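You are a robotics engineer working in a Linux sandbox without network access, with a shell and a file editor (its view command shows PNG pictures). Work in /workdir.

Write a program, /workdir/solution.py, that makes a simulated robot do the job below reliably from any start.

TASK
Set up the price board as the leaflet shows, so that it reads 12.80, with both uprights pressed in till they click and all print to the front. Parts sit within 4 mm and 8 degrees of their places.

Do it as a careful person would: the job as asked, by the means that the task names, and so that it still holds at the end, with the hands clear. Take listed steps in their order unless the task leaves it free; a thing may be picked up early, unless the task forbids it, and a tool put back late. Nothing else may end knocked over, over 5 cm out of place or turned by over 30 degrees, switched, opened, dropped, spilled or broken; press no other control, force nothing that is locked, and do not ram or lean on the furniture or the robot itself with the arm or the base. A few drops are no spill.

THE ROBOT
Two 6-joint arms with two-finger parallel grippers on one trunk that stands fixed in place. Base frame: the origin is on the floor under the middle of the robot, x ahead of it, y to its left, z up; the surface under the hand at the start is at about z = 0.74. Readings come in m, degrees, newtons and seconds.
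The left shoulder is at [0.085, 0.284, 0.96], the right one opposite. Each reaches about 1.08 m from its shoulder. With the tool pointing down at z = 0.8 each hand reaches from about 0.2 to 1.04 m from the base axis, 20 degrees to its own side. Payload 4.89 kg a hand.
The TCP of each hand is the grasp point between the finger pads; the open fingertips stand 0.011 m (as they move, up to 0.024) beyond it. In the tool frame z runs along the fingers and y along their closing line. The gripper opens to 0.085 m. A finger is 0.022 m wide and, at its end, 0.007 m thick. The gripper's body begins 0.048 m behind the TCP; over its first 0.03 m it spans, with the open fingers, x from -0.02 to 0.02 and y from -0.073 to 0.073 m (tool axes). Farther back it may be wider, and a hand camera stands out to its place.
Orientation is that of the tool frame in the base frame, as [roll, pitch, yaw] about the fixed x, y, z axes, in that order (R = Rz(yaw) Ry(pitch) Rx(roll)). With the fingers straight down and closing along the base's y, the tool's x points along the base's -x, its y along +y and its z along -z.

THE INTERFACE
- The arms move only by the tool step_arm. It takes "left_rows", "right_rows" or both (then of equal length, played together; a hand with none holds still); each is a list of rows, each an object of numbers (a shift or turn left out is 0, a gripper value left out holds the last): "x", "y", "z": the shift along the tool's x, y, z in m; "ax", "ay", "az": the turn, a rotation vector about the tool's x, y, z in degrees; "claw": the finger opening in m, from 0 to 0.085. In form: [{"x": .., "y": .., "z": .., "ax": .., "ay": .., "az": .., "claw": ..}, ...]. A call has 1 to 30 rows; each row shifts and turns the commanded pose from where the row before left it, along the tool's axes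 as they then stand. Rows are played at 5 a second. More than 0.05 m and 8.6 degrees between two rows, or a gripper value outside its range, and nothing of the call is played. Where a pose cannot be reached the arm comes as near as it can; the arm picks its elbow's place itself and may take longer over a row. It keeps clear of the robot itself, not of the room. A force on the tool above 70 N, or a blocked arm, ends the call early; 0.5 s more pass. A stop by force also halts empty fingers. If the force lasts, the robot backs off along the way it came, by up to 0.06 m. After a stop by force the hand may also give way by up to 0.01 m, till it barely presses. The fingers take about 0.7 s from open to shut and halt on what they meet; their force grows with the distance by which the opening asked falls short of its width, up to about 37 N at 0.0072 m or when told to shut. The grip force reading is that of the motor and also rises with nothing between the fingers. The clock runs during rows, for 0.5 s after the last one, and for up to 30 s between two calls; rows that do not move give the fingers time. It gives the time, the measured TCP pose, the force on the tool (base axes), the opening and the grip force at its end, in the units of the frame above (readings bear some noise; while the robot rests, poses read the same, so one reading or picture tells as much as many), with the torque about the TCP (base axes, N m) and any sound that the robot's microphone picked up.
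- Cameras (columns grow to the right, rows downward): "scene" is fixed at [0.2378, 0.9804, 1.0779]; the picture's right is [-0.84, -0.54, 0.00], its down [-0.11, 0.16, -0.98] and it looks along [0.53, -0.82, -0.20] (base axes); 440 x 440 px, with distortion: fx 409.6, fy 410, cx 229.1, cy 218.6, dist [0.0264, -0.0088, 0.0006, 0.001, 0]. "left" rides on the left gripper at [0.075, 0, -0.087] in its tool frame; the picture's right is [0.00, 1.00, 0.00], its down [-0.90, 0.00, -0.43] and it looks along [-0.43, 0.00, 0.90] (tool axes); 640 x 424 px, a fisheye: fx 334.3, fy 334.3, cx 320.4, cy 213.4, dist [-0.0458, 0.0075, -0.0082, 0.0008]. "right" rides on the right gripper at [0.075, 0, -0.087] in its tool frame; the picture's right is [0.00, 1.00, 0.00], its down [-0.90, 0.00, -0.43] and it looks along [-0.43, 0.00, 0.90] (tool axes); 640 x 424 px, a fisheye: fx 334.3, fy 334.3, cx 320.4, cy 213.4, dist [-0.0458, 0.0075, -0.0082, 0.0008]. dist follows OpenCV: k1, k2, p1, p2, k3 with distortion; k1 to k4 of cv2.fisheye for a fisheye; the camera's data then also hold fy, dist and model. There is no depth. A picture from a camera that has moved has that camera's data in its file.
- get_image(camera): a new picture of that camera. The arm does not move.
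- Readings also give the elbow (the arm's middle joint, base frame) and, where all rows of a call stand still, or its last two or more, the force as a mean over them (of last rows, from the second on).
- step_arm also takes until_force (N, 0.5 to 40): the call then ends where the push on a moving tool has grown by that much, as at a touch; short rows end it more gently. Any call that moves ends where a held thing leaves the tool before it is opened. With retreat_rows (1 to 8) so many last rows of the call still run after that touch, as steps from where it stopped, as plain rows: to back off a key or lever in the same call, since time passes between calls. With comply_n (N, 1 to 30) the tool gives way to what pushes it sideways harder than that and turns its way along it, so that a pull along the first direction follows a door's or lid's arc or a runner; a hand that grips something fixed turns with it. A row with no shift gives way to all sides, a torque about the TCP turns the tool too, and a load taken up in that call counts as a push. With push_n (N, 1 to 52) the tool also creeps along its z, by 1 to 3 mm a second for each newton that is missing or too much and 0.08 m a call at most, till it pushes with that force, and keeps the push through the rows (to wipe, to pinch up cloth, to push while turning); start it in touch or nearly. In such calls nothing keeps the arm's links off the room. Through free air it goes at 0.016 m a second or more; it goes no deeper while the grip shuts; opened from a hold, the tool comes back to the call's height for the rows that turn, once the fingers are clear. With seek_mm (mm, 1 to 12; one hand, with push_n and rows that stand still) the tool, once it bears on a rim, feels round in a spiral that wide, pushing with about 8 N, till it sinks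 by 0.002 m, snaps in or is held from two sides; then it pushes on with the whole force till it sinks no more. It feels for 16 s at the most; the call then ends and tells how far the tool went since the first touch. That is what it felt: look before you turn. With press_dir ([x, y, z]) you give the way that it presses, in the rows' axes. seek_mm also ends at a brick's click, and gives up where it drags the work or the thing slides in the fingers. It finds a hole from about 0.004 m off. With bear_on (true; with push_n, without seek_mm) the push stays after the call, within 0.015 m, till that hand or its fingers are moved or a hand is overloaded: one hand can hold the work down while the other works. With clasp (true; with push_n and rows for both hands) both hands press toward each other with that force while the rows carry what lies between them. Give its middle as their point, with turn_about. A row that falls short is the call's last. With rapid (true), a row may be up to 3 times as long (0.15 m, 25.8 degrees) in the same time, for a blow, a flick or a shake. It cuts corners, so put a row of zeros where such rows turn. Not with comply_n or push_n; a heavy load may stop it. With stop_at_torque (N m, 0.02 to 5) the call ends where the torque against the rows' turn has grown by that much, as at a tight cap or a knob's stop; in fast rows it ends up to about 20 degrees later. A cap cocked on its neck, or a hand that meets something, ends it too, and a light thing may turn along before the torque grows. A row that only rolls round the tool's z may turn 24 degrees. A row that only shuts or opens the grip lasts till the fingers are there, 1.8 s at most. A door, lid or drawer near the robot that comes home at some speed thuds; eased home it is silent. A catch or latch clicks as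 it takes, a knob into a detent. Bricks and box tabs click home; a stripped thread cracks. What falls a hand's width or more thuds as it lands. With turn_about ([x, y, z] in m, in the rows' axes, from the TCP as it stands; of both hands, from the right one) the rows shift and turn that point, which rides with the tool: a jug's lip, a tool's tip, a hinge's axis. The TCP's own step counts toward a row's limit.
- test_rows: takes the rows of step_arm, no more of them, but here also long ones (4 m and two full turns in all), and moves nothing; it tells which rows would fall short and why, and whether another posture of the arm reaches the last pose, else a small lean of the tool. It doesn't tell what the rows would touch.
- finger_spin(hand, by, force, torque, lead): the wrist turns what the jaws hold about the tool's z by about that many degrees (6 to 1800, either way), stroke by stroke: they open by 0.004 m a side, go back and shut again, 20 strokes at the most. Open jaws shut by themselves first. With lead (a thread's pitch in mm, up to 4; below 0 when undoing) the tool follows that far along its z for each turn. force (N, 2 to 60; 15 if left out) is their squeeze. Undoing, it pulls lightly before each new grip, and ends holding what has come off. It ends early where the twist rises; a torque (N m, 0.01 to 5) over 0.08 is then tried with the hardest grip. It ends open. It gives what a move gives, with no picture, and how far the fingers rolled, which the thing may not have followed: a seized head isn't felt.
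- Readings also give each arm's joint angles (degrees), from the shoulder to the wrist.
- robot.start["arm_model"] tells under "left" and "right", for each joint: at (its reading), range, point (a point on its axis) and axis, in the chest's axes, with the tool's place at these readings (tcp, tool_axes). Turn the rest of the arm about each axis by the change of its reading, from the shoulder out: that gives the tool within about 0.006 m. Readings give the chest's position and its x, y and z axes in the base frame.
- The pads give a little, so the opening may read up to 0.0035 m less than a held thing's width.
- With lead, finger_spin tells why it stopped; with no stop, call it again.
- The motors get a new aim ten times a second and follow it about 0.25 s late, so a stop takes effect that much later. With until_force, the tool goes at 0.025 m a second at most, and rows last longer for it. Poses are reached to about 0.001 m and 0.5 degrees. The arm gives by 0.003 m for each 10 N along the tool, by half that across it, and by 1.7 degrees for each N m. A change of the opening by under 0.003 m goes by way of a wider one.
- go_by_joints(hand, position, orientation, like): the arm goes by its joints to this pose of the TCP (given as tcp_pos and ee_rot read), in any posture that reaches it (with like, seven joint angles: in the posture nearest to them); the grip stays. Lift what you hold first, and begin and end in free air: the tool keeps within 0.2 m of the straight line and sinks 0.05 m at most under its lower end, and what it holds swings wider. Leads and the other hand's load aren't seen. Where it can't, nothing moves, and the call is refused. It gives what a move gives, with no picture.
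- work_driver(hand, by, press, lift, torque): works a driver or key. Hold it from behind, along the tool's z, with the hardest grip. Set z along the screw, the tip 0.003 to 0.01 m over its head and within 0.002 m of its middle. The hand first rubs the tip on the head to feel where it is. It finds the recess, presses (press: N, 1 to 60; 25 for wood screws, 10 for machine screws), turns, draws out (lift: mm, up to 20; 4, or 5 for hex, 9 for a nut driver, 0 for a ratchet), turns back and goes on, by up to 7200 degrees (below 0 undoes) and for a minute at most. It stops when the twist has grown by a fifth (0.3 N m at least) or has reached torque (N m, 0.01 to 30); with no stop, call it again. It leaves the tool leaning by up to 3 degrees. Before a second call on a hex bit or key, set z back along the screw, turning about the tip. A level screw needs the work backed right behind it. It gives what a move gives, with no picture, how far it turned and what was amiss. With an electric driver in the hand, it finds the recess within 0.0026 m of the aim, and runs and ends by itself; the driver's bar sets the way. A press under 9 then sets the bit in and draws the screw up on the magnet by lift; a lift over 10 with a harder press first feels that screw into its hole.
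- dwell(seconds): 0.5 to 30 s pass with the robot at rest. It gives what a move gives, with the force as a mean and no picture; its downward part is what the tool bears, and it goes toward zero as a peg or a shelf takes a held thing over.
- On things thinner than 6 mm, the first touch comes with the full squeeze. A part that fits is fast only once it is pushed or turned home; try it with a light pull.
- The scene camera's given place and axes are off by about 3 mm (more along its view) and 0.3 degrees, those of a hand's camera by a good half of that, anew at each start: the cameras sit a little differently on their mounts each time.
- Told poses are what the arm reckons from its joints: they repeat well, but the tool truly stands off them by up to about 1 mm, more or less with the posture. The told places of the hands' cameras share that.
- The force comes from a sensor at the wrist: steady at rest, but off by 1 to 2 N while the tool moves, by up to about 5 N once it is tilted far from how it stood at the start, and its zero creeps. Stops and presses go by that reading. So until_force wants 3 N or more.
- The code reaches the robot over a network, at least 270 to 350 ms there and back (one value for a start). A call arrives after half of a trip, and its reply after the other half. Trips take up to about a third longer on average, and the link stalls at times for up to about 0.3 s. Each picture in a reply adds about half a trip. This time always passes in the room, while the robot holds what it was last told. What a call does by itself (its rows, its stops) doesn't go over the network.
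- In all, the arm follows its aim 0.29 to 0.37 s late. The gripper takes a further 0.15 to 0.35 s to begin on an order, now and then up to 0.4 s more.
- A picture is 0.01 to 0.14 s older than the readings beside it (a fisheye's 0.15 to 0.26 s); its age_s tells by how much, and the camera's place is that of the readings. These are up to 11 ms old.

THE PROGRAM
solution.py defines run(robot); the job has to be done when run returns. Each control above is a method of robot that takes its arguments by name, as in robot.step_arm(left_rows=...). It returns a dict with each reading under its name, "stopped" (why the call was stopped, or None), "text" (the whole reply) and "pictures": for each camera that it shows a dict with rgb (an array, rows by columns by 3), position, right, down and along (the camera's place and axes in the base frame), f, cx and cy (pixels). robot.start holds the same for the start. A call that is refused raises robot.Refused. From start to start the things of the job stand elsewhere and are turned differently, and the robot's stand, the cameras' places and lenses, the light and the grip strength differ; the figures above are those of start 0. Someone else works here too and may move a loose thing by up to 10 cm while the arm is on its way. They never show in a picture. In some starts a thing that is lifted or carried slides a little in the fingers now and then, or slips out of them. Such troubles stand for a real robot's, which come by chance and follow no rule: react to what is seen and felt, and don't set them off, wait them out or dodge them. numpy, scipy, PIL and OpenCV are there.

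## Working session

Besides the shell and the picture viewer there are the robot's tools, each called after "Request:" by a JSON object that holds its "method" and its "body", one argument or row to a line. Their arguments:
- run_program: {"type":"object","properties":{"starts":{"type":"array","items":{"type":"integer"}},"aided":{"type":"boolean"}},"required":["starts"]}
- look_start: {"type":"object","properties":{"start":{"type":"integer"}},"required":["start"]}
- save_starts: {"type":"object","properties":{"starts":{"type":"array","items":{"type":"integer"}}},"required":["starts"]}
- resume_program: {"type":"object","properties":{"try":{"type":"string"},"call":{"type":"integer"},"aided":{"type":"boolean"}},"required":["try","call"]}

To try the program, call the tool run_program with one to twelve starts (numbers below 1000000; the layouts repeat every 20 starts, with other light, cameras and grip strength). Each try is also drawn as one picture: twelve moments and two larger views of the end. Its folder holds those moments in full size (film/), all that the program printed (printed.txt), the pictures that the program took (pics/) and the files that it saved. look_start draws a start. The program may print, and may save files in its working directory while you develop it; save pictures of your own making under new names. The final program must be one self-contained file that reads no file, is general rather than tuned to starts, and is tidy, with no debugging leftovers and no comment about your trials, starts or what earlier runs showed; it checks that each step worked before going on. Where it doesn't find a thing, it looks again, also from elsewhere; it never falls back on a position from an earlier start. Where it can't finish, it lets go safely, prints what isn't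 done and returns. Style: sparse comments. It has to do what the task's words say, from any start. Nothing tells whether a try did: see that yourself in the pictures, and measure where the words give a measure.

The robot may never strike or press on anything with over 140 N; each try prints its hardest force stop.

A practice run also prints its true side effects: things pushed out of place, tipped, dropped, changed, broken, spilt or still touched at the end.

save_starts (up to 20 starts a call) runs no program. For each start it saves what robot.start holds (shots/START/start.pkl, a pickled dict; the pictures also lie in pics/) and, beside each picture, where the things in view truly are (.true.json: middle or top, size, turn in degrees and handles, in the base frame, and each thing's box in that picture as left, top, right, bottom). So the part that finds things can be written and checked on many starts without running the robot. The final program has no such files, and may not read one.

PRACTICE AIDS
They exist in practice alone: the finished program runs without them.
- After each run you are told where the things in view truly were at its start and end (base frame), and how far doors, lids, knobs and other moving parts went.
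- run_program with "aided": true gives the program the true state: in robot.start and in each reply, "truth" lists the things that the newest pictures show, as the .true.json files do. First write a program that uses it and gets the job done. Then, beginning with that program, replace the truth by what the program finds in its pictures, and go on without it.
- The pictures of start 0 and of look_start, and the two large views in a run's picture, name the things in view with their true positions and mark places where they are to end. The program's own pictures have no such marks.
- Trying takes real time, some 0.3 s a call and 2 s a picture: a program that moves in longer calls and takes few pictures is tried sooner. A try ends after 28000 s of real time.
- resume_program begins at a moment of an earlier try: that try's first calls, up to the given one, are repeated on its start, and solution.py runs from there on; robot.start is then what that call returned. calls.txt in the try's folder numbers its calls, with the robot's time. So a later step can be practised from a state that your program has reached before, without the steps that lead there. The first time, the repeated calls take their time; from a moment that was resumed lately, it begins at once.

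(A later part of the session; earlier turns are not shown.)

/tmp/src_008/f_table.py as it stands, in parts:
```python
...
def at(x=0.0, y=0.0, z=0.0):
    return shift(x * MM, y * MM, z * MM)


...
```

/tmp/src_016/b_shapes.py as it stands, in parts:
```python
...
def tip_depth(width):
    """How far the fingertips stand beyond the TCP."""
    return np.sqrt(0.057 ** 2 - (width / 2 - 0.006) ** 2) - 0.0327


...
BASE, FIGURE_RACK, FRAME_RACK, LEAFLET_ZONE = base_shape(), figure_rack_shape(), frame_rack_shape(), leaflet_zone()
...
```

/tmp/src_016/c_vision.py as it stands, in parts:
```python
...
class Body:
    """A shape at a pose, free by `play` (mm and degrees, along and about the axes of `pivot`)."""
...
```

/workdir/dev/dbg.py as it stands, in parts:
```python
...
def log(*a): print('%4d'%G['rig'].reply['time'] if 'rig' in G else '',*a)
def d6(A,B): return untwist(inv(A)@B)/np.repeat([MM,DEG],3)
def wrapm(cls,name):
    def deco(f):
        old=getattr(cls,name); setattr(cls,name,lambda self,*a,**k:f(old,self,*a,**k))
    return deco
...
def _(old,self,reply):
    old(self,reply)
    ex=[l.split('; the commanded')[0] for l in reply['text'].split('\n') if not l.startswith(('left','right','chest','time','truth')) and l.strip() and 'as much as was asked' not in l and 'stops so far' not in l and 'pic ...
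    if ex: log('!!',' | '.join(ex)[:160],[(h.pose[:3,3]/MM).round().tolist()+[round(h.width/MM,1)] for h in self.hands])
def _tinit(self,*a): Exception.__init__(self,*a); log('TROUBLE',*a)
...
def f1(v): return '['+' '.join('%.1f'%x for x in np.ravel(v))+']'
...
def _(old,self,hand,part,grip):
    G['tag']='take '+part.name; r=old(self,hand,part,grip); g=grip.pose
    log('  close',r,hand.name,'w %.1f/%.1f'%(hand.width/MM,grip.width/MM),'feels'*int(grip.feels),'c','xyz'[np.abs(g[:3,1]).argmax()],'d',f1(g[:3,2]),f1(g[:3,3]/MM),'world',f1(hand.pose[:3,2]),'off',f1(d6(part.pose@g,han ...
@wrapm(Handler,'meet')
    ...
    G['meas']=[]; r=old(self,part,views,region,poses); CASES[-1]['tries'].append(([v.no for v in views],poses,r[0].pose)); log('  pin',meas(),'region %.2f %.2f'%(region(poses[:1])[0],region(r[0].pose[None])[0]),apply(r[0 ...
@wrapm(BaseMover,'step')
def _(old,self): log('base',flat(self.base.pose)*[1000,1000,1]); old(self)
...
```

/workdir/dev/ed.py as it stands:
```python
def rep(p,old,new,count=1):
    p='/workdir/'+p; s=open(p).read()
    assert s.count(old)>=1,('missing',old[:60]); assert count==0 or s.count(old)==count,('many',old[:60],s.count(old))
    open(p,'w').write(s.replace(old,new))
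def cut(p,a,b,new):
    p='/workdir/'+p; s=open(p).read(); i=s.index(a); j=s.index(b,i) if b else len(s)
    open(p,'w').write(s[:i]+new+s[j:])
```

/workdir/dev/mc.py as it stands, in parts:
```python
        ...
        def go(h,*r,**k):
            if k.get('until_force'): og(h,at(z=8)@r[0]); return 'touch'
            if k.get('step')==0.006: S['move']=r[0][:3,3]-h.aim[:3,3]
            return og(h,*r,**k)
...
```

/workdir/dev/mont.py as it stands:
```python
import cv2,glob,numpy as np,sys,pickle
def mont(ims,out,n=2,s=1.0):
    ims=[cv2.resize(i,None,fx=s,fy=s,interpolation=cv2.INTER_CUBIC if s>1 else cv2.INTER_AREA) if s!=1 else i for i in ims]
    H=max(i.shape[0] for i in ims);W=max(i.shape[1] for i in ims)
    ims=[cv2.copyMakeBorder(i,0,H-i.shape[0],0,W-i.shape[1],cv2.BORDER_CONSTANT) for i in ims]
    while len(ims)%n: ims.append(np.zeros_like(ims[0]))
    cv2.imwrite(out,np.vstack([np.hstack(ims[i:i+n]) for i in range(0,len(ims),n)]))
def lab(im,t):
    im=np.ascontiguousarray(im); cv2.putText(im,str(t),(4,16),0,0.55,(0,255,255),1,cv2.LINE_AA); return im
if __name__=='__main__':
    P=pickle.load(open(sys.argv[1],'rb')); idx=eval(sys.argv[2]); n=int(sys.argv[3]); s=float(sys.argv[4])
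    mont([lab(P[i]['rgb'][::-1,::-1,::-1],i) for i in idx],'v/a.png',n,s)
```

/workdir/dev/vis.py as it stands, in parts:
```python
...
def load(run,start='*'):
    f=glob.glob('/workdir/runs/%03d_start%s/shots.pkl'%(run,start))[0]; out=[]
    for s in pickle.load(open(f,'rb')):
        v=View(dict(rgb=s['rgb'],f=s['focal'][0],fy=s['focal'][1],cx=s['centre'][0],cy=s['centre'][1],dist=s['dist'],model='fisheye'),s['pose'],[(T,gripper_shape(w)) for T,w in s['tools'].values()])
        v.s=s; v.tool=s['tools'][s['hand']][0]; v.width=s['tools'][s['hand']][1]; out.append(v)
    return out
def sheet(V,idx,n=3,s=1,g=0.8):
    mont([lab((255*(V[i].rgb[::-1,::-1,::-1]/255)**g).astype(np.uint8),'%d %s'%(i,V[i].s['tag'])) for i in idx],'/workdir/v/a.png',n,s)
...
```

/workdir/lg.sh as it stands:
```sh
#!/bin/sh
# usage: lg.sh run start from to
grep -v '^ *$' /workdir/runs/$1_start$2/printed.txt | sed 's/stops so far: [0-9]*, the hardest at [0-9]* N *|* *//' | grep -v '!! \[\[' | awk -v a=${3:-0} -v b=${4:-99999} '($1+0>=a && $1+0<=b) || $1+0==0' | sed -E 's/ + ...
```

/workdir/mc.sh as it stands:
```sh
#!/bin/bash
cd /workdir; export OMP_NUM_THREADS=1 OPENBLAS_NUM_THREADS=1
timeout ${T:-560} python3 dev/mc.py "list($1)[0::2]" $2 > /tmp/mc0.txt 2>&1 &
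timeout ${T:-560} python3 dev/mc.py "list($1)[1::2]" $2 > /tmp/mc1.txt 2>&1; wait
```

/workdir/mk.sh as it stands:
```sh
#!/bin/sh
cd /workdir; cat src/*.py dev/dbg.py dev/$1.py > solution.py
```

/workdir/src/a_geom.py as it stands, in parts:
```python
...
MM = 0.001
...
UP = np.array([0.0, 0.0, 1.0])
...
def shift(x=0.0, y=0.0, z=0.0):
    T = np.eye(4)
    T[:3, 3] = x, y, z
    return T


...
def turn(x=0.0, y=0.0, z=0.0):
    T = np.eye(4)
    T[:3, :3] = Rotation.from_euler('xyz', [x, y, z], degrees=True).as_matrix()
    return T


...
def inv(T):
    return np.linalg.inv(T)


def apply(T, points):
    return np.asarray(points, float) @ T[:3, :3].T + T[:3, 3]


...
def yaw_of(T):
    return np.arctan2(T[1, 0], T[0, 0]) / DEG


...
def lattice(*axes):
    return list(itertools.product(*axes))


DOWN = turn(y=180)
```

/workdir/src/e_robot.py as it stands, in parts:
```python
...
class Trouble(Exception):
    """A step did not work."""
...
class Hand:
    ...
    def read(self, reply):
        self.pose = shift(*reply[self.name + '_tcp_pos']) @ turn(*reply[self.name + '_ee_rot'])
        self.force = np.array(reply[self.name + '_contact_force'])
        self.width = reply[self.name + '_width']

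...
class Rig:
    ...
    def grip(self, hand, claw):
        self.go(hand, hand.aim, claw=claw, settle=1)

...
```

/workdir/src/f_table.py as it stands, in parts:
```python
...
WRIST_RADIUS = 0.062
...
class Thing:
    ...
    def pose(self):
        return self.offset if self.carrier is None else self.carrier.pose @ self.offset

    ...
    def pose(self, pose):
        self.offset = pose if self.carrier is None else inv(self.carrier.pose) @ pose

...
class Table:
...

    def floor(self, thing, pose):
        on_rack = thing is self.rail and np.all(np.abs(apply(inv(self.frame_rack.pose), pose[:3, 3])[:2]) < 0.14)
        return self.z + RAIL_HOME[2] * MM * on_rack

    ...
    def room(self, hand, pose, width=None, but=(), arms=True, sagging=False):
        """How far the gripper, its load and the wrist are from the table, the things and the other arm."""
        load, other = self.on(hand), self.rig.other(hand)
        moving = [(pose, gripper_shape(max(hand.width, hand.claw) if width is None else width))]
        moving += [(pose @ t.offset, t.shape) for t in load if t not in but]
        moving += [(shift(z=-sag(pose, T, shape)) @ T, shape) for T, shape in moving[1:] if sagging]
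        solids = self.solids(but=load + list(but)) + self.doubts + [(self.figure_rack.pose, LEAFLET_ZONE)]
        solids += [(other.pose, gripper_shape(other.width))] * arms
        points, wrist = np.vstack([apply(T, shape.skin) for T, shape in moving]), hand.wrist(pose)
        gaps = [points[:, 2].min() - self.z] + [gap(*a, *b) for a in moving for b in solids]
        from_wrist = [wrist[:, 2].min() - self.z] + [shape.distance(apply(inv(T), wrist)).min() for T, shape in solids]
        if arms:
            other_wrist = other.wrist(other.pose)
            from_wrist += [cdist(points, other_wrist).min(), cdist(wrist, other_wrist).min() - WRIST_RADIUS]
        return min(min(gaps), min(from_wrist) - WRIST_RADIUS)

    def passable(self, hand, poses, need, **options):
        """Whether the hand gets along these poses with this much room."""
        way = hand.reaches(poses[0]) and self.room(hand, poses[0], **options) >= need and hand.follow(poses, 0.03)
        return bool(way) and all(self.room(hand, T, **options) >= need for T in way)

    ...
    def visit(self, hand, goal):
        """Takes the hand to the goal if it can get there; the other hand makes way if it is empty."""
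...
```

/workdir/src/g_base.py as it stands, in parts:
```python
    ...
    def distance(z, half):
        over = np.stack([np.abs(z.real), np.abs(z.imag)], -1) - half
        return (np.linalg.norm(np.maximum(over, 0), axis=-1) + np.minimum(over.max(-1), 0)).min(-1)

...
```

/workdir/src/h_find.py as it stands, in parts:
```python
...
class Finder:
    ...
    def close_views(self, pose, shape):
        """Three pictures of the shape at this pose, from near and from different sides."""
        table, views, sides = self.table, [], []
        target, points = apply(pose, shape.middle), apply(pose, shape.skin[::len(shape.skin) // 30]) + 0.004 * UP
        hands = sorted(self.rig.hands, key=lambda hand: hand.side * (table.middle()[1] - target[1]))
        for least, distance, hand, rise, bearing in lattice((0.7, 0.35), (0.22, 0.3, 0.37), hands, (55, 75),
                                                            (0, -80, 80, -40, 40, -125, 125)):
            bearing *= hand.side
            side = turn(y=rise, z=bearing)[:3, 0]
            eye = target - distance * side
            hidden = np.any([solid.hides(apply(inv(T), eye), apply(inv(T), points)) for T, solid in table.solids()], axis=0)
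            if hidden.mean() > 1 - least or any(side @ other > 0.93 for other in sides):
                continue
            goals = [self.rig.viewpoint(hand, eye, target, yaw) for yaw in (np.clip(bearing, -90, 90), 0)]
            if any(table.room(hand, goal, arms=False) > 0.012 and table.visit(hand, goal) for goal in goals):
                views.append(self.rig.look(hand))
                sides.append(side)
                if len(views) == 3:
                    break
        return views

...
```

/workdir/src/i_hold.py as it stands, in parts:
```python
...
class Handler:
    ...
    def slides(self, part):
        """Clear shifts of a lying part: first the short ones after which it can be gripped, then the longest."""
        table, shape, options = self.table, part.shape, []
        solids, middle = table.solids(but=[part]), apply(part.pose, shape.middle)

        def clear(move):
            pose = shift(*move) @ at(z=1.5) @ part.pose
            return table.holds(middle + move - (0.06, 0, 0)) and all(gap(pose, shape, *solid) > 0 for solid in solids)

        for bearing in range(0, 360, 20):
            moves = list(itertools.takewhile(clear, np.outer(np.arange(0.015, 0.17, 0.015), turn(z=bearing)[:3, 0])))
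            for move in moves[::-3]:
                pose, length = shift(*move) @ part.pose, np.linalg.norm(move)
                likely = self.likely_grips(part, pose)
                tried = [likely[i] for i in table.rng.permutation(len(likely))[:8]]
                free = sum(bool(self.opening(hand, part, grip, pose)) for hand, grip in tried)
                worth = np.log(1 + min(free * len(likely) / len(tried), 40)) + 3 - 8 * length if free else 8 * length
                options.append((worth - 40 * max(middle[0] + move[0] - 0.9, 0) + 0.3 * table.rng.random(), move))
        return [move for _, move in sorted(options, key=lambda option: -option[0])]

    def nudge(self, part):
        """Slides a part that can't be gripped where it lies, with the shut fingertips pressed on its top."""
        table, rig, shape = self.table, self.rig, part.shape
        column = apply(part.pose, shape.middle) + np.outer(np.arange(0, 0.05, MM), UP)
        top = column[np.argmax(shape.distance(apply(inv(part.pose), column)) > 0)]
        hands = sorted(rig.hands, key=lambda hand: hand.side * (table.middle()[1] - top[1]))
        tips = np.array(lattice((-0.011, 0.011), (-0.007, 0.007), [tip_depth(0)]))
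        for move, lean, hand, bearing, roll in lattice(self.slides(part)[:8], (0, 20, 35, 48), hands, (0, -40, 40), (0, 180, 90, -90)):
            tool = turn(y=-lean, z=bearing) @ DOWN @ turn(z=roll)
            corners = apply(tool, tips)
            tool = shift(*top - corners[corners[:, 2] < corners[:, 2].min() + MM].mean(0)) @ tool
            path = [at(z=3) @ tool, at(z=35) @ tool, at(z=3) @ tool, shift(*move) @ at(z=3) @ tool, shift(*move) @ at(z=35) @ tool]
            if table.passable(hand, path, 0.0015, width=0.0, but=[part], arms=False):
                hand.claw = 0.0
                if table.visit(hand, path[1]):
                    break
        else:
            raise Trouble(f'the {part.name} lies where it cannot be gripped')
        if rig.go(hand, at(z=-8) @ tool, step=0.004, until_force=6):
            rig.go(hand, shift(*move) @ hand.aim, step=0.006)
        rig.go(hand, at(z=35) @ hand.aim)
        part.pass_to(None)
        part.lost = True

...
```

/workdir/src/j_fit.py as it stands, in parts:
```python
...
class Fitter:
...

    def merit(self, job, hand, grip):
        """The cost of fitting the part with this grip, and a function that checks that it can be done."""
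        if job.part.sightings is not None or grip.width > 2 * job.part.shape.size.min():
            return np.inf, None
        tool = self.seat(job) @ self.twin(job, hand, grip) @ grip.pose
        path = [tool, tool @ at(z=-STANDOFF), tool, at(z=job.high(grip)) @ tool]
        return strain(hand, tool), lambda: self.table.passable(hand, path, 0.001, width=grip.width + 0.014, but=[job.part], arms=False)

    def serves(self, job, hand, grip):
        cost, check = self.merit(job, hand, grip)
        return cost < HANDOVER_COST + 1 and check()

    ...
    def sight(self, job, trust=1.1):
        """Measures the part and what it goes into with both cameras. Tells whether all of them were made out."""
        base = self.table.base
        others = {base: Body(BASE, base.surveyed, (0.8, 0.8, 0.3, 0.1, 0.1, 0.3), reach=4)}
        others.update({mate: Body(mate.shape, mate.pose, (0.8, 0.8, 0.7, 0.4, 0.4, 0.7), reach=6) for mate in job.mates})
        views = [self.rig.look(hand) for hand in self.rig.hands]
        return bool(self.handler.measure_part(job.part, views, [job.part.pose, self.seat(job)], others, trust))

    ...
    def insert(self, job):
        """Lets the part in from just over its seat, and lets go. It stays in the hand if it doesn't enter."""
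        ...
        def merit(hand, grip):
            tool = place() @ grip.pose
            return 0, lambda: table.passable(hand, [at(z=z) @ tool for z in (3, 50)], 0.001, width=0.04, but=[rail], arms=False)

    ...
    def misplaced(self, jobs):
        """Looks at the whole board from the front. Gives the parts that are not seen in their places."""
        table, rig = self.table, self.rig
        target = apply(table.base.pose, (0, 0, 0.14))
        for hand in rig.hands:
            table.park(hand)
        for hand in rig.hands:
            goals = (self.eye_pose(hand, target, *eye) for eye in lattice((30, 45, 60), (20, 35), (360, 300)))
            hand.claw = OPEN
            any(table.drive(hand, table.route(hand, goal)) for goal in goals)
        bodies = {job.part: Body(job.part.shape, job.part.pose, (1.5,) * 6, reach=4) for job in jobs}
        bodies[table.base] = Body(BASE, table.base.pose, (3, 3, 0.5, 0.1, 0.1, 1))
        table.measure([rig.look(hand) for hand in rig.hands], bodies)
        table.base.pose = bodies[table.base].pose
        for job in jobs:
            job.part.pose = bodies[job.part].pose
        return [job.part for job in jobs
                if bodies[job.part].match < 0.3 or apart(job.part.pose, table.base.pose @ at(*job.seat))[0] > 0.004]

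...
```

View /workdir/runs/017_start37/film.png

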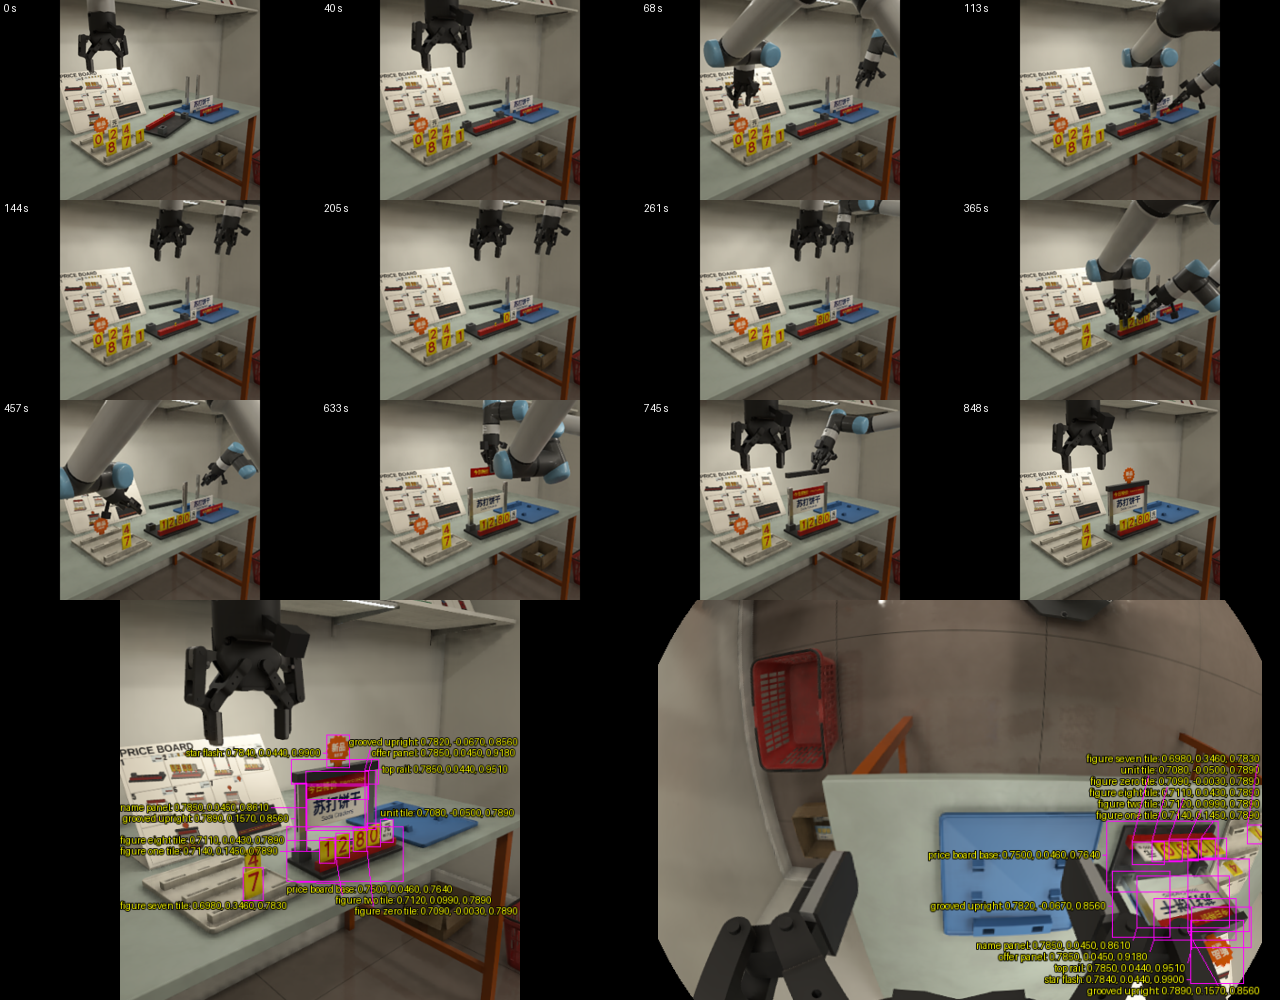

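```bash
cd /workdir && cat dev/vis.py; cat > /tmp/t.py <<'EOF'
exec(open('/workdir/dev/vis.py').read())
EOF
sed -n 1,40p dev/fake.py; ./lg.sh 017 23 540 640
```

```text
import sys,pickle,json,glob,os
sys.path.insert(0,'/workdir/dev')
from mont import mont,lab
for _f in sorted(glob.glob('/workdir/src/*.py')): exec(compile(open(_f).read(),_f,'exec'))
np.set_printoptions(precision=2,suppress=True,linewidth=170)
MOUNT0=shift(0.075,0,-0.0878); MOUNT0[:3,:3]=np.array([[0,1,0],[-0.9027,0,-0.4302],[-0.4302,0,0.9027]]).T
def mkview(p,width=0.085):
    T=camera_pose(p); tool=T@inv(MOUNT0)
    if 'read' in p:
        h=min(['left','right'],key=lambda h:np.linalg.norm(p['read'][h+'_tcp_pos']-tool[:3,3])); width=p['read'][h+'_width']
    return View(p,screens=[(tool,gripper_shape(width))])
def draw(view,bodies,s=2,crop=None,g=0.7,flip=True,dots=True):
    im=(255*(view.rgb[:,:,::-1]/255)**g).astype(np.uint8); im=cv2.resize(im,None,fx=s,fy=s,interpolation=cv2.INTER_CUBIC)
    solids=[(b.pose,b.shape) for b in bodies]; al=[]
    for b in bodies:
        if not len(b.shape.edges): continue
        t=Trace(view,b,solids,3)
        if not t.size: continue
        f,w=t.peaks(1.0); al.append(t.uv)
        for uv,n,ff,ww in zip(t.uv,t.normal,f,w):
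            d=np.array([n[1],-n[0]])*2
            P=lambda q:tuple(np.round(((q+0.5)*s-0.5)*16).astype(int))
            cv2.line(im,P(uv-d),P(uv+d),(0,255,0) if abs(ff)<1 and ww>0.3 else (255,0,255),1,cv2.LINE_AA,4)
    if crop is True and al:
        al=np.vstack(al); crop=[max(0,al[:,0].min()-15),max(0,al[:,1].min()-15),al[:,0].max()+15,al[:,1].max()+15]
    if crop is not None and crop is not True: im=im[int(crop[1]*s):int(crop[3]*s),int(crop[0]*s):int(crop[2]*s)]
    return np.ascontiguousarray(im[::-1,::-1]) if flip and view.fisheye else im
def truth(s):
    th={}
    for c in ['scene','left','right']:
        for t in json.load(open(f'/workdir/shots/{s%20}/pics/000_{c}.true.json'))['things']:
            th[(t['name'],tuple(t['centre']))]=t
    out={}
    for k,t in th.items(): out.setdefault(k[0],[]).append(t)
    return out
def tpose(t): return planar(t['centre'][0],t['centre'][1],t['yaw'],t['foot_top_z'][0])
def ortho(view,T,ur,vr,res=0.25,g=0.7,step=10):
    U,V=np.meshgrid(np.arange(ur[0],ur[1],res),np.arange(vr[1],vr[0],-res))
    im=view.sample(view.project(apply(T,np.stack([U,V,0*U],-1)*MM)))[:,:,::-1]
    im=np.ascontiguousarray((255*np.clip(im/255,0,1)**g).astype(np.uint8))
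    for u in np.arange(np.ceil(ur[0]/step),ur[1]/step)*step:
        x=int(round((u-ur[0])/res)); cv2.line(im,(x,0),(x,8),(0,255,0)); cv2.putText(im,'%d'%u,(x-10,20),0,0.35,(0,255,0))
    for v in np.arange(np.ceil(vr[0]/step),vr[1]/step)*step:
        y=int(round((vr[1]-v)/res)); cv2.line(im,(0,y),(8,y),(0,255,0)); cv2.putText(im,'%d'%v,(10,y+4),0,0.35,(0,255,0))
    return im
from scipy.optimize import least_squares
def fitdims(build,D,free,groups,laps=3,extra=[],cam=(1.0,0.15),tie=True):
    """groups: list of (views, pose). Fits dims, poses and cameras."""
    D=dict(D); groups=[[v,T] for v,T in groups]
    for lap in range(laps):
        sh=build(D); obs=[]
        for gi,g in enumerate(groups):
            b=Body(sh,g[1],(3,3,0.01,0.01,0.01,1),reach=8 if lap==0 else 2); 
            for v in g[0]:
                if not hasattr(v,'p0'): v.p0=v.pose
                v.pose=v.p0 if lap==0 else v.pose
            fit(g[0],[b],cam); g[1]=b.pose
            for v in g[0]:
                t=Trace(v,b,[(b.pose,sh)],4)
                if not t.size: continue
                f,w=t.peaks(2.0 if lap==0 else 1.2); obs.append((gi,v,t,f,w))
        def un(x):
            d=dict(D); d.update(zip(free,x[:len(free)])); return d
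        n=len(free)
        def res(x):
            s=build(un(x)); r=[]
            for k,(gi,v,t,f,w) in enumerate(obs):
                P=s.edges[t.edge,0]*(1-t.along[:,None])+s.edges[t.edge,1]*t.along[:,None]
                c=x[n+6*k:n+6*k+6]; Tc=v.pose@twist(c*np.repeat([MM,DEG],3))
                r.append(np.sqrt(w)*(((v.project(apply(groups[gi][1],P),Tc)-t.uv)*t.normal).sum(1)-f))
                r.append(0.3*untwist(inv(v.p0)@Tc)/np.repeat([cam[0]*MM,cam[1]*DEG],3))
            return np.concatenate(r+[(x[:n]-[D[k] for k in free])*0.05])
        x=least_squares(res,np.r_[[D[k] for k in free],np.zeros(6*len(obs))],loss='soft_l1',f_scale=0.3,max_nfev=15).x
        D=un(x)
        for k,o in enumerate(obs): o[1].pose=o[1].pose@twist(x[n+6*k:n+6*k+6]*np.repeat([MM,DEG],3))
        r=res(x); print('lap',lap,'med',np.median(np.abs(r[r!=0])).round(3))
    print({k:round(float(D[k]),2) for k in free})
    return D,groups
def load(run,start='*'):
    f=glob.glob('/workdir/runs/%03d_start%s/shots.pkl'%(run,start))[0]; out=[]
    for s in pickle.load(open(f,'rb')):
        v=View(dict(rgb=s['rgb'],f=s['focal'][0],fy=s['focal'][1],cx=s['centre'][0],cy=s['centre'][1],dist=s['dist'],model='fisheye'),s['pose'],[(T,gripper_shape(w)) for T,w in s['tools'].values()])
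        v.s=s; v.tool=s['tools'][s['hand']][0]; v.width=s['tools'][s['hand']][1]; out.append(v)
    return out
def sheet(V,idx,n=3,s=1,g=0.8):
    mont([lab((255*(V[i].rgb[::-1,::-1,::-1]/255)**g).astype(np.uint8),'%d %s'%(i,V[i].s['tag'])) for i in idx],'/workdir/v/a.png',n,s)
def tags(V): print(' '.join('%d%s:%s'%(i,v.s['hand'][0],v.s['tag'].replace(' ','_')) for i,v in enumerate(V) if i==0 or v.s['tag']!=V[i-1].s['tag']))
def restore(run,start,i,V=None,C=None):
    """A table as it was known at shot i."""
    V=V or load(run,start); s=V[i].s
    C=C or pickle.load(open('/workdir/runs/%03d_start%d/cases.pkl'%(run,start),'rb'))
    class R: pass
    r=R(); r.start=pickle.load(open(f'/workdir/shots/{start%20}/start.pkl','rb'))
    rig=Rig(r); t=Table(rig); t.edge=s['edge']
    for h in rig.hands: h.pose,h.width=s['tools'][h.name]; h.aim=h.pose; h.claw=min(h.width,OPEN); h.joints=s['joints'][h.name]
    for x,(n,p,c),ms in zip(t.things,s['things'],C['marks']):
        x.name=n; x.carrier=None; x.offset=p if p is not None else np.eye(4); x.lost=p is None; x.marks=list(MARKS.get(x.shape,())) or [Mark(*m) for m in ms]
    by={x.name:x for x in t.things[:3]}; by.update({h.name:h for h in rig.hands})
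    for x,(n,p,c) in zip(t.things,s['things']):
        x.pass_to(by.get(c))
        if c in ('left','right'): by[c].holds=by[c].width
    return rig,t,V
# kinematic stand-in for the robot: planning checks without running the simulator
exec(open('/workdir/dev/vis.py').read())
import time
class FakeRobot:
    def __init__(s,n): s.start=pickle.load(open(f'/workdir/shots/{n%20}/start.pkl','rb'))
def world(n):
    rig=Rig(FakeRobot(n)); t=Table(rig); tr=truth(n)
    t.base.pose=tpose(tr['price board base'][0]); t.figure_rack.pose=tpose(tr['figure rack'][0]); t.rail.pose=tpose(tr['top rail'][0])
    if 'frame rack' in tr: t.frame_rack.pose=tpose(tr['frame rack'][0])
    else:
        P=tpose(tr['name panel'][0])@at(0,-30,-8) if 'name panel' in tr else tpose(tr['offer panel'][0])@at(0,45,-8); t.frame_rack.pose=P
    t.edge=min(t.figure_rack.pose[0,3],t.frame_rack.pose[0,3])-0.2
    def play(paths,**o):
        for h,p in paths.items():
            if np.isnan(h.posture(np.array(p))[0]).any() or h.posture(np.array(p))[0][:,2].min()<3: raise Exception('unreachable')
            h.pose=h.aim=p[-1]; h.width=h.claw
            rig.rows=getattr(rig,'rows',0)+len(p)
    rig.play=play; rig.look=lambda h:None; t.confirm=lambda *a:True
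    return rig,t
 554 close True right w 3.9/4.0 c y d [0.0 0.0 -1.0] [24.0 0.0 67.2] world [0.0 0.0 -1.0] off [0.1 -0.3 0.2]
 560 sight #108 ba 0.70/80 up 0.90/53 up 0.90/57 na 0.94/58 L0.93 at [-0.3 -3.9 177.4 0.2 -0.3 0.5]
 580 meet 11 0 [(array([840.9, 45.8, 1101.3]), array([0.1, -0.3, -0.9])), (array([825.3, -39.5, 1034.2]), array([0.1, -0.1, -1. ]))] 0s
 580 held #110 na 0.84/61 L-1.00 [-0.1 -0.3 0.9 -0.1 -0.9 -0.1]
 590 close False left w 20.0/4.0 c y d [0.3 0.0 -1.0] [-48.0 0.0 76.2] world [0.1 -0.3 -0.9] off 
 599 sight #112 ba 0.70/94 up 0.93/51 up 0.93/26 na 0.91/64 L0.93 at [-0.3 -2.7 172.6 0.4 0.6 0.4]
 606 sight #114 ba 0.73/98 up 0.88/52 up 0.93/26 na 0.86/79 L0.93 at [0.7 1.7 144.3 0.4 -0.2 -0.3]
 612 sight #116 ba 0.74/101 up 0.88/52 up 0.89/25 na 0.89/83 L0.94 at [-0.2 -0.5 144.4 0.1 0.3 0.3]
 619 sight #118 ba 0.79/110 up 0.91/52 up 0.96/26 na 0.94/88 L0.92 at [-0.4 0.4 120.7 0.6 -0.1 -0.1]
 626 sight #120 ba 0.80/114 up 0.91/50 up 0.96/26 na 0.91/75 L0.92 at [0.7 0.3 99.9 0.2 -0.5 0.2]
 635 bring -5 True [-0.1 -0.0 0.4 -0.1 -0.4 0.4]
Not in place: unit tile, tile 0, tile 2, tile 1, upright, upright, offer panel, top rail, star
```

```bash
cd /workdir && grep -n -E '^ *(57[0-9]|58[0-9]|59[0-9]) ' runs/017_start23/printed.txt | cut -c1-250; grep -n -E ' (58[0-9]|59[0-2])(\.[0-9]+)? ' runs/017_start23/calls.txt | cut -c1-300 | head -20; cat > /tmp/t.py <<'EOF'
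exec(open('/workdir/dev/vis.py').read())
V=load(17,23); sheet(V,[110,111],2,0.9)
EOF
python3 /tmp/t.py
```

```text
57: 580   meet 11 0 [(array([ 840.9,   45.8, 1101.3]), array([ 0.1, -0.3, -0.9])), (array([ 825.3,  -39.5, 1034.2]), array([ 0.1, -0.1, -1. ]))] 0s
58: 580   held #110 na 0.84/61 L-1.00 [-0.1 -0.3 0.9 -0.1 -0.9 -0.1]
59: 590   close False left w 20.0/4.0  c y d [0.3 0.0 -1.0] [-48.0 0.0 76.2] world [0.1 -0.3 -0.9] off 
60: 599   sight #112 ba 0.70/94 up 0.93/51 up 0.93/26 na 0.91/64 L0.93  at [-0.3 -2.7 172.6 0.4 0.6 0.4]
273:273 580.1 s step_arm
274:274 580.4 s get_image
275:275 581.0 s get_image
276:276 584.2 s step_arm
277:277 587.7 s step_arm
278:278 590.1 s step_arm
```

View /workdir/v/a.png

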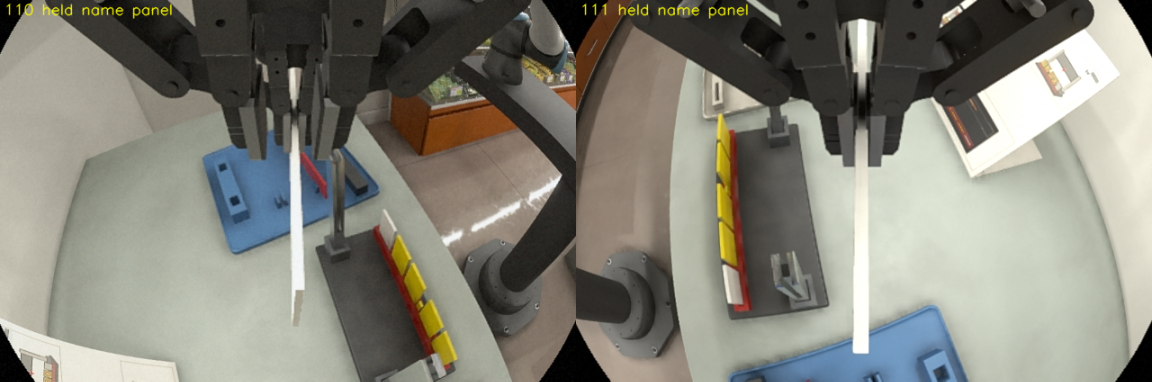

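```bash
cd /workdir && cat > /tmp/e1.py <<'EOF'
import sys; sys.path.insert(0,'/workdir/dev')
from ed import *
rep('src/j_fit.py',"bodies[table.base] = Body(BASE, table.base.pose, (3, 3, 0.5, 0.1, 0.1, 1))","bodies[table.base] = table.steady_base()")
rep('src/j_fit.py','''        base = self.table.base
        others = {base: Body(BASE, base.surveyed, (0.8, 0.8, 0.3, 0.1, 0.1, 0.3), reach=4)}
''','''        others = {self.table.base: self.table.steady_base()}
''')
rep('src/f_table.py','''    def floor(self, thing, pose):''','''    def steady_base(self):
        """The base for a fit in which little of it shows: held near where it was last seen from above."""
        return Body(BASE, self.base.surveyed, (0.8, 0.8, 0.3, 0.1, 0.1, 0.3), reach=4)

    def floor(self, thing, pose):''')
rep('src/j_fit.py','def merit(self, job, hand, grip):','def merit(self, job, hand, grip, need=0.002):')
rep('src/j_fit.py','passable(hand, path, 0.001, width=grip.width + 0.014','passable(hand, path, need, width=grip.width + 0.014')
rep('src/j_fit.py','cost, check = self.merit(job, hand, grip)','cost, check = self.merit(job, hand, grip, -0.001)')
rep('src/f_table.py','cdist(wrist, other_wrist).min() - WRIST_RADIUS]','cdist(wrist, other_wrist).min() - WRIST_RADIUS - 0.02]')
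rep('src/i_hold.py','''        for bearing in range(0, 360, 20):
''','''        for bearing in yaw_of(table.base.pose) + np.arange(0, 360, 22.5):
''')
cut('src/i_hold.py','    def nudge(self, part):','        if rig.go(hand, at(z=-8) @ tool','''    def presses(self, part, move):
        """(hand, tool pose) pairs that put the shut fingertips on the part's top: at its middle, then nearer its leading end."""
        table, shape = self.table, part.shape
        way, middle = move / np.linalg.norm(move), apply(part.pose, shape.middle)
        lead = ((apply(part.pose, shape.skin) - middle) @ way).max() - 0.014
        hands = sorted(self.rig.hands, key=lambda hand: hand.side * (table.middle()[1] - middle[1]))
        tips = np.array(lattice((-0.011, 0.011), (-0.007, 0.007), [tip_depth(0)]))
        for ahead in (0, lead)[:1 + (lead > 0.01)]:
            column = middle + ahead * way + np.outer(np.arange(0.06, -0.06, -MM), UP)
            for top in column[shape.distance(apply(inv(part.pose), column)) < 0][:1]:
                for lean, hand, bearing, roll in lattice((0, 20, 35, 48), hands, (0, -40, 40, -80, 80), (0, 180, 90, -90)):
                    tool = turn(y=-lean, z=bearing) @ DOWN @ turn(z=roll)
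                    corners = apply(tool, tips)
                    yield hand, shift(*top - corners[corners[:, 2] < corners[:, 2].min() + MM].mean(0)) @ tool

    def nudge(self, part):
        """Slides a part that can't be gripped where it lies, with the shut fingertips pressed on its top."""
        table, rig = self.table, self.rig
        for move, hand, tool in ((move, *press) for move in self.slides(part)[:8] for press in self.presses(part, move)):
            path = [at(z=3) @ tool, at(z=35) @ tool, at(z=3) @ tool, shift(*move) @ at(z=3) @ tool, shift(*move) @ at(z=35) @ tool]
            if table.passable(hand, path, 0.0015, width=0.0, but=[part], arms=False):
                hand.claw = 0.0
                if table.visit(hand, path[1]):
                    break
        else:
            raise Trouble(f'the {part.name} lies where it cannot be gripped')
''')
rep('dev/dbg.py',"""    if ex: log(""","""    if reply.get('stopped'): G['stop']=(reply['stopped'][:60],[(h.pose.copy(),h.force) for h in self.hands])
    if ex: log(""")
rep('dev/dbg.py',"""G['tag']='take '+part.name; r=old(self,hand,part,grip); g=grip.pose
""","""G['tag']='take '+part.name; G['stop']=None; r=old(self,hand,part,grip); g=grip.pose
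    if not r and G['stop']: log('  stop',G['stop'][0],f1(d6(part.pose@g,G['stop'][1][hand.side<0][0])),[f1(x[1]) for x in G['stop'][1]])
""")
rep('dev/dbg.py',"""@wrapm(BaseMover,'step')""","""@wrapm(Handler,'nudge')
def _(old,self,part): log('  NUDGE'); old(self,part)
@wrapm(BaseMover,'step')""")
EOF
python3 /tmp/e1.py; ./mc.sh "[76,98,118,119,141,147,37]"; cat /tmp/mc0.txt /tmp/mc1.txt | cut -c1-260;  python3 dev/fk.py "[0,3]" | tail -40
```

```text
76 L11 offer panel [652.  -1. 756.] [ 0. -1.  0.] ok 14s views 3 nudge[  0. -30.] views 3 nudge[  0. -75.] views 3 r meet l
118 L7 star [810.  47. 742.] [-0.  1. -0.] ok 15s views 3 nudge[21. 21.] views 3 l meet meet r
141 L7 offer panel [707. -30. 756.] [-0.  1. -0.] ok 5s views 3 nudge[  0. -60.] views 3 r meet meet l
37 L3 name panel [923. -54. 742.] [-0. -1. -0.] ok 17s views 3 nudge[ 0. 75.] views 3 l meet meet r
98 L6 star [834.  22. 742.] [ 0. -1.  0.] FAIL Exception('no close views') 12s views 2 nudge[30.  0.] views 1
119 L8 star [880.  79. 742.] [-0. -1.  0.] FAIL Exception('no close views') 1s views 0
147 L1 star [801.  36. 742.] [ 0.  1. -0.] ok 12s views 3 nudge[42. 42.] views 3 l meet r
0 12.4s 1723
      watch unit:True b10 r20 d250
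    unit t:l c[0 1 0] d[ 0.  0. -1.] p[ 0.  0. 59.]
      watch unit:True b25 r25 d230
      watch figu:True b10 r20 d250
    figure:l c[0 1 0] d[ 0.  0. -1.] p[ 0.  0. 59.]
      watch figu:True b25 r25 d230
      watch upri:True b-75 r25 d265
    uprigh:r c[-1  0  0] d[ 0.   0.7 -0.7] p[  0. -18. 110.]
      watch name:True b-12 r15 d270
    name p:r c[ 0 -1  0] d[ 0.  0. -1.] p[ 0.  0. 67.]
      watch offe:True b-12 r15 d270
    offer :r c[ 0 -1  0] d[ 0.  0. -1.] p[ 0.  0. 33.]
      watch top :True b-12 r15 d270
    top ra:r c[ 0 -1  0] d[ 0.  0. -1.] p[ 0.  0. 28.]
      watch star:True b20 r22 d230
    star:l c[0 1 0] d[ 0.  0. -1.] p[ 0.  0. 75.]
3 9.1s 1735
    name p:r c[ 0 -1  0] d[ 0.  0. -1.] p[12.  0. 67.]
```

```bash
cd /workdir && cat > /tmp/e1.py <<'EOF'
import sys; sys.path.insert(0,'/workdir/dev')
from ed import *
rep('src/h_find.py','''        for least, distance, hand, rise, bearing in lattice((0.7, 0.35), (0.22, 0.3, 0.37), hands, (55, 75),
                                                            (0, -80, 80, -40, 40, -125, 125)):
''','''        stances = lattice((0.22, 0.3, 0.37), hands, (55, 75)) + lattice((0.25, 0.35, 0.45), hands, (40, 27))
        for least, (distance, hand, rise), bearing in lattice((0.7, 0.35), stances, (0, -80, 80, -40, 40, -60, 60, -125, 125)):
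''')
EOF
python3 /tmp/e1.py; ./mc.sh "[98,119]"; cat /tmp/mc0.txt /tmp/mc1.txt | cut -c1-260; cat > dev/e10.py <<'EOF'
exec_e9=1
EOF
cat dev/e9.py > dev/e10.py; echo "DROP['parts']=['panel','rail','star']; DROP['seed']=1; DROP['share']=(0.1,0.95)" >> dev/e10.py; ./mk.sh e10
```

```text
98 L6 star [834.  22. 742.] [ 0. -1.  0.] ok 31s views 3 nudge[30.  0.] views 3 l meet r meet l
119 L8 star [880.  79. 742.] [-0. -1.  0.] ok 36s views 3 nudge[ 29. -69.] views 3 r meet meet l meet r
```

Request:
{"method": "run_program", "body": {
  "starts": [24,28,29,31]
}}

```text
start 24: the program ran to its end; ended at 784 s after 365 calls; force stops 0; side effects: none; picture: runs/018_start24/film.png
truly, at the start (base frame, m): price board base middle [0.935, 0.018, 0.764], turned 169.0 degrees; figure one tile middle [0.561, 0.273, 0.783], turned -90.0 degrees; figure two tile middle [0.651, 0.339, 0.783], turned -90.0 degrees; figure eight tile middle [0.561, 0.405, 0.783], turned -90.0 degrees; figure zero tile middle [0.651, 0.405, 0.783], turned -90.0 degrees; unit tile middle [0.741, 0.273, 0.783], turned -90.0 degrees; name panel middle [0.748, -0.261, 0.785], turned -101.0 degrees; offer panel middle [0.674, -0.247, 0.768], turned -101.0 degrees; top rail middle [0.612, -0.235, 0.759], turned -101.0 degrees; star flash middle [0.74, 0.339, 0.795], turned -90.0 degrees; grooved upright middle [0.833, -0.226, 0.85], turned -101.0 degrees; grooved upright middle [0.814, -0.324, 0.85], turned -101.0 degrees; figure four tile middle [0.651, 0.273, 0.783], turned -90.0 degrees; figure seven tile middle [0.561, 0.339, 0.783], turned -90.0 degrees; figure rack middle [0.671, 0.339, 0.752], turned -90.0 degrees; price board leaflet middle [0.993, 0.384, 0.873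], turned -83.0 degrees
truly, at the end (base frame, m): price board base middle [0.664, 0.065, 0.764], turned -90.0 degrees; figure one tile middle [0.625, 0.163, 0.789], turned -90.0 degrees; figure two tile middle [0.625, 0.117, 0.789], turned -90.0 degrees; figure eight tile middle [0.625, 0.062, 0.789], turned -90.0 degrees; figure zero tile middle [0.624, 0.016, 0.789], turned -90.0 degrees; unit tile middle [0.624, -0.032, 0.789], turned -90.0 degrees; name panel middle [0.7, 0.062, 0.965], turned -91.0 degrees; offer panel middle [0.674, -0.247, 0.768], turned -101.0 degrees; top rail middle [0.612, -0.235, 0.759], turned -101.0 degrees; star flash middle [0.74, 0.339, 0.795], turned -90.0 degrees; grooved upright middle [0.699, -0.047, 0.856], turned -91.0 degrees; grooved upright middle [0.7, 0.177, 0.856], turned -90.0 degrees; figure seven tile middle [0.56, 0.338, 0.783], turned -90.0 degrees; figure four tile middle [0.65, 0.273, 0.783], turned -90.0 degrees; figure rack middle [0.67, 0.339, 0.752], turned -90.0 degrees; frame rack middle [0.718, -0.255, 0.757], turned -101.0 degrees
 be gripped
 770 TROUBLE the name panel is not fitted: the name panel lies where it cannot be gripped
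 770 FAILED name panel
Stopped: the name panel is not fitted: the name panel lies where it cannot be gripped
Not in place: name panel, offer panel, top rail, star
 784 cpu 79

start 28: the program ran to its end; ended at 898 s after 332 calls; force stops 0; side effects: none; picture: runs/018_start28/film.png
truly, at the start (base frame, m): price board base middle [0.802, 0.097, 0.764], turned -82.0 degrees; figure one tile middle [0.684, 0.337, 0.783], turned -98.0 degrees; figure two tile middle [0.782, 0.39, 0.783], turned -98.0 degrees; figure eight tile middle [0.702, 0.467, 0.783], turned -98.0 degrees; figure zero tile middle [0.791, 0.455, 0.783], turned -98.0 degrees; unit tile middle [0.862, 0.313, 0.783], turned -98.0 degrees; name panel middle [0.83, -0.225, 0.785], turned -90.0 degrees; offer panel middle [0.755, -0.225, 0.768], turned -90.0 degrees; top rail middle [0.692, -0.225, 0.759], turned -90.0 degrees; star flash middle [0.871, 0.378, 0.795], turned -98.0 degrees; grooved upright middle [0.907, -0.175, 0.85], turned -90.0 degrees; grooved upright middle [0.907, -0.275, 0.85], turned -90.0 degrees; figure seven tile middle [0.693, 0.402, 0.783], turned -98.0 degrees; figure four tile middle [0.773, 0.325, 0.783], turned -98.0 degrees; figure rack middle [0.802, 0.387, 0.752], turned -98.0 degrees
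truly, at the end (base frame, m): price board base middle [0.746, 0.11, 0.764], turned -89.0 degrees; figure one tile middle [0.704, 0.207, 0.789], turned -88.0 degrees; figure two tile middle [0.703, 0.161, 0.789], turned -89.0 degrees; figure eight tile middle [0.706, 0.105, 0.789], turned -88.0 degrees; figure zero tile middle [0.706, 0.06, 0.789], turned -89.0 degrees; unit tile middle [0.707, 0.011, 0.789], turned -89.0 degrees; name panel middle [0.789, 0.11, 0.771], turned -118.0 degrees; offer panel middle [0.755, -0.225, 0.768], turned -90.0 degrees; top rail middle [0.692, -0.225, 0.759], turned -90.0 degrees; star flash middle [0.868, 0.378, 0.795], turned -98.0 degrees; grooved upright middle [0.784, -0.001, 0.856], turned -89.0 degrees; grooved upright middle [0.778, 0.223, 0.856], turned -88.0 degrees; figure seven tile middle [0.689, 0.403, 0.783], turned -98.0 degrees; figure four tile middle [0.77, 0.325, 0.783], turned -98.0 degrees
he right hand
 893 FAILED name panel
Stopped: the name panel is not fitted: no clear way for the right hand
 897 TROUBLE no clear way for the right hand
The hands are not clear: no clear way for the right hand
Not in place: name panel, offer panel, top rail, star
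 897 cpu 155

start 29: the program ran to its end; ended at 18 s after 12 calls; force stops 0; side effects: none; picture: runs/018_start29/film.png
truly, at the start (base frame, m): price board base middle [0.739, 0.023, 0.764], turned 150.0 degrees; figure one tile middle [0.605, 0.261, 0.783], turned -89.0 degrees; figure two tile middle [0.694, 0.329, 0.783], turned -89.0 degrees; figure eight tile middle [0.603, 0.393, 0.783], turned -89.0 degrees; figure zero tile middle [0.693, 0.395, 0.783], turned -89.0 degrees; unit tile middle [0.785, 0.265, 0.783], turned -89.0 degrees; name panel middle [0.764, -0.269, 0.785], turned -89.0 degrees; offer panel middle [0.689, -0.27, 0.768], turned -89.0 degrees; top rail middle [0.626, -0.271, 0.759], turned -89.0 degrees; star flash middle [0.784, 0.331, 0.795], turned -89.0 degrees; grooved upright middle [0.84, -0.218, 0.85], turned -89.0 degrees; grooved upright middle [0.841, -0.318, 0.85], turned -89.0 degrees; figure seven tile middle [0.604, 0.327, 0.783], turned -89.0 degrees; figure four tile middle [0.695, 0.263, 0.783], turned -89.0 degrees; figure rack middle [0.714, 0.33, 0.752], turned -89.0 degrees; frame rack middle [0.734, -0.269, 0.757], turned -89.0 degrees
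truly, at the end (base frame, m): price board base middle [0.739, 0.023, 0.764], turned 150.0 degrees; figure one tile middle [0.605, 0.261, 0.783], turned -89.0 degrees; figure two tile middle [0.694, 0.329, 0.783], turned -89.0 degrees; figure eight tile middle [0.603, 0.393, 0.783], turned -89.0 degrees; figure zero tile middle [0.693, 0.395, 0.783], turned -89.0 degrees; unit tile middle [0.785, 0.265, 0.783], turned -89.0 degrees; name panel middle [0.764, -0.269, 0.785], turned -89.0 degrees; offer panel middle [0.689, -0.27, 0.768], turned -89.0 degrees; top rail middle [0.626, -0.271, 0.759], turned -89.0 degrees; star flash middle [0.784, 0.331, 0.795], turned -89.0 degrees; grooved upright middle [0.84, -0.218, 0.85], turned -89.0 degrees; grooved upright middle [0.841, -0.318, 0.85], turned -89.0 degrees; figure seven tile middle [0.604, 0.327, 0.783], turned -89.0 degrees; figure four tile middle [0.695, 0.263, 0.783], turned -89.0 degrees; figure rack middle [0.714, 0.33, 0.752], turned -89.0 degrees; frame rack middle [0.734, -0.269, 0.757], turned -89.0 degrees
  16 TROUBLE not every part was found
Stopped: not every part was found
Not in place: all parts
  16 cpu 6

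start 31: the program ran to its end; ended at 4708 s after 1080 calls; force stops 0; side effects: sign rail is still touched; picture: runs/018_start31/film.png
truly, at the start (base frame, m): price board base middle [0.674, -0.015, 0.764], turned -40.0 degrees; figure one tile middle [0.572, 0.225, 0.783], turned -92.0 degrees; figure two tile middle [0.664, 0.287, 0.783], turned -92.0 degrees; figure eight tile middle [0.577, 0.357, 0.783], turned -92.0 degrees; figure zero tile middle [0.667, 0.353, 0.783], turned -92.0 degrees; unit tile middle [0.752, 0.218, 0.783], turned -92.0 degrees; name panel middle [0.765, -0.341, 0.785], turned -82.0 degrees; offer panel middle [0.691, -0.352, 0.768], turned -82.0 degrees; top rail middle [0.528, -0.421, 0.751], turned -94.0 degrees; star flash middle [0.754, 0.284, 0.795], turned -92.0 degrees; grooved upright middle [0.834, -0.28, 0.85], turned -82.0 degrees; grooved upright middle [0.848, -0.379, 0.85], turned -82.0 degrees; figure seven tile middle [0.574, 0.291, 0.783], turned -92.0 degrees; figure four tile middle [0.662, 0.221, 0.783], turned -92.0 degrees; figure rack middle [0.684, 0.286, 0.752], turned -92.0 degrees; frame rack middle [0.735, -0.345, 0.757], turned -82.0 degrees
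truly, at the end (base frame, m): price board base middle [0.674, -0.015, 0.764], turned -89.0 degrees; figure one tile middle [0.634, 0.082, 0.789], turned -89.0 degrees; figure two tile middle [0.634, 0.036, 0.789], turned -89.0 degrees; figure eight tile middle [0.635, -0.02, 0.789], turned -90.0 degrees; figure zero tile middle [0.635, -0.066, 0.789], turned -89.0 degrees; unit tile middle [0.636, -0.114, 0.789], turned -89.0 degrees; name panel middle [0.71, -0.015, 0.861], turned -89.0 degrees; offer panel middle [0.71, -0.014, 0.918], turned -89.0 degrees; top rail middle [0.799, -0.223, 0.879], turned -147.0 degrees; star flash middle [0.754, 0.284, 0.795], turned -92.0 degrees; grooved upright middle [0.71, -0.127, 0.856], turned -90.0 degrees; grooved upright middle [0.708, 0.097, 0.856], turned -89.0 degrees; frame rack middle [0.735, -0.345, 0.757], turned -82.0 degrees; figure seven tile middle [0.574, 0.291, 0.783], turned -92.0 degrees; figure four tile middle [0.662, 0.221, 0.783], turned -92.0 degrees; figure rack middle [0.684, 0.286, 0.752], turned -92.0 degrees
the top rail is turned
4676 FAILED top rail
Stopped: the top rail is not fitted: it cannot be seen which way the top rail is turned
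4707 TROUBLE no clear way for the right hand
The hands are not clear: no clear way for the right hand
Not in place: top rail, star
4707 cpu 2430
```

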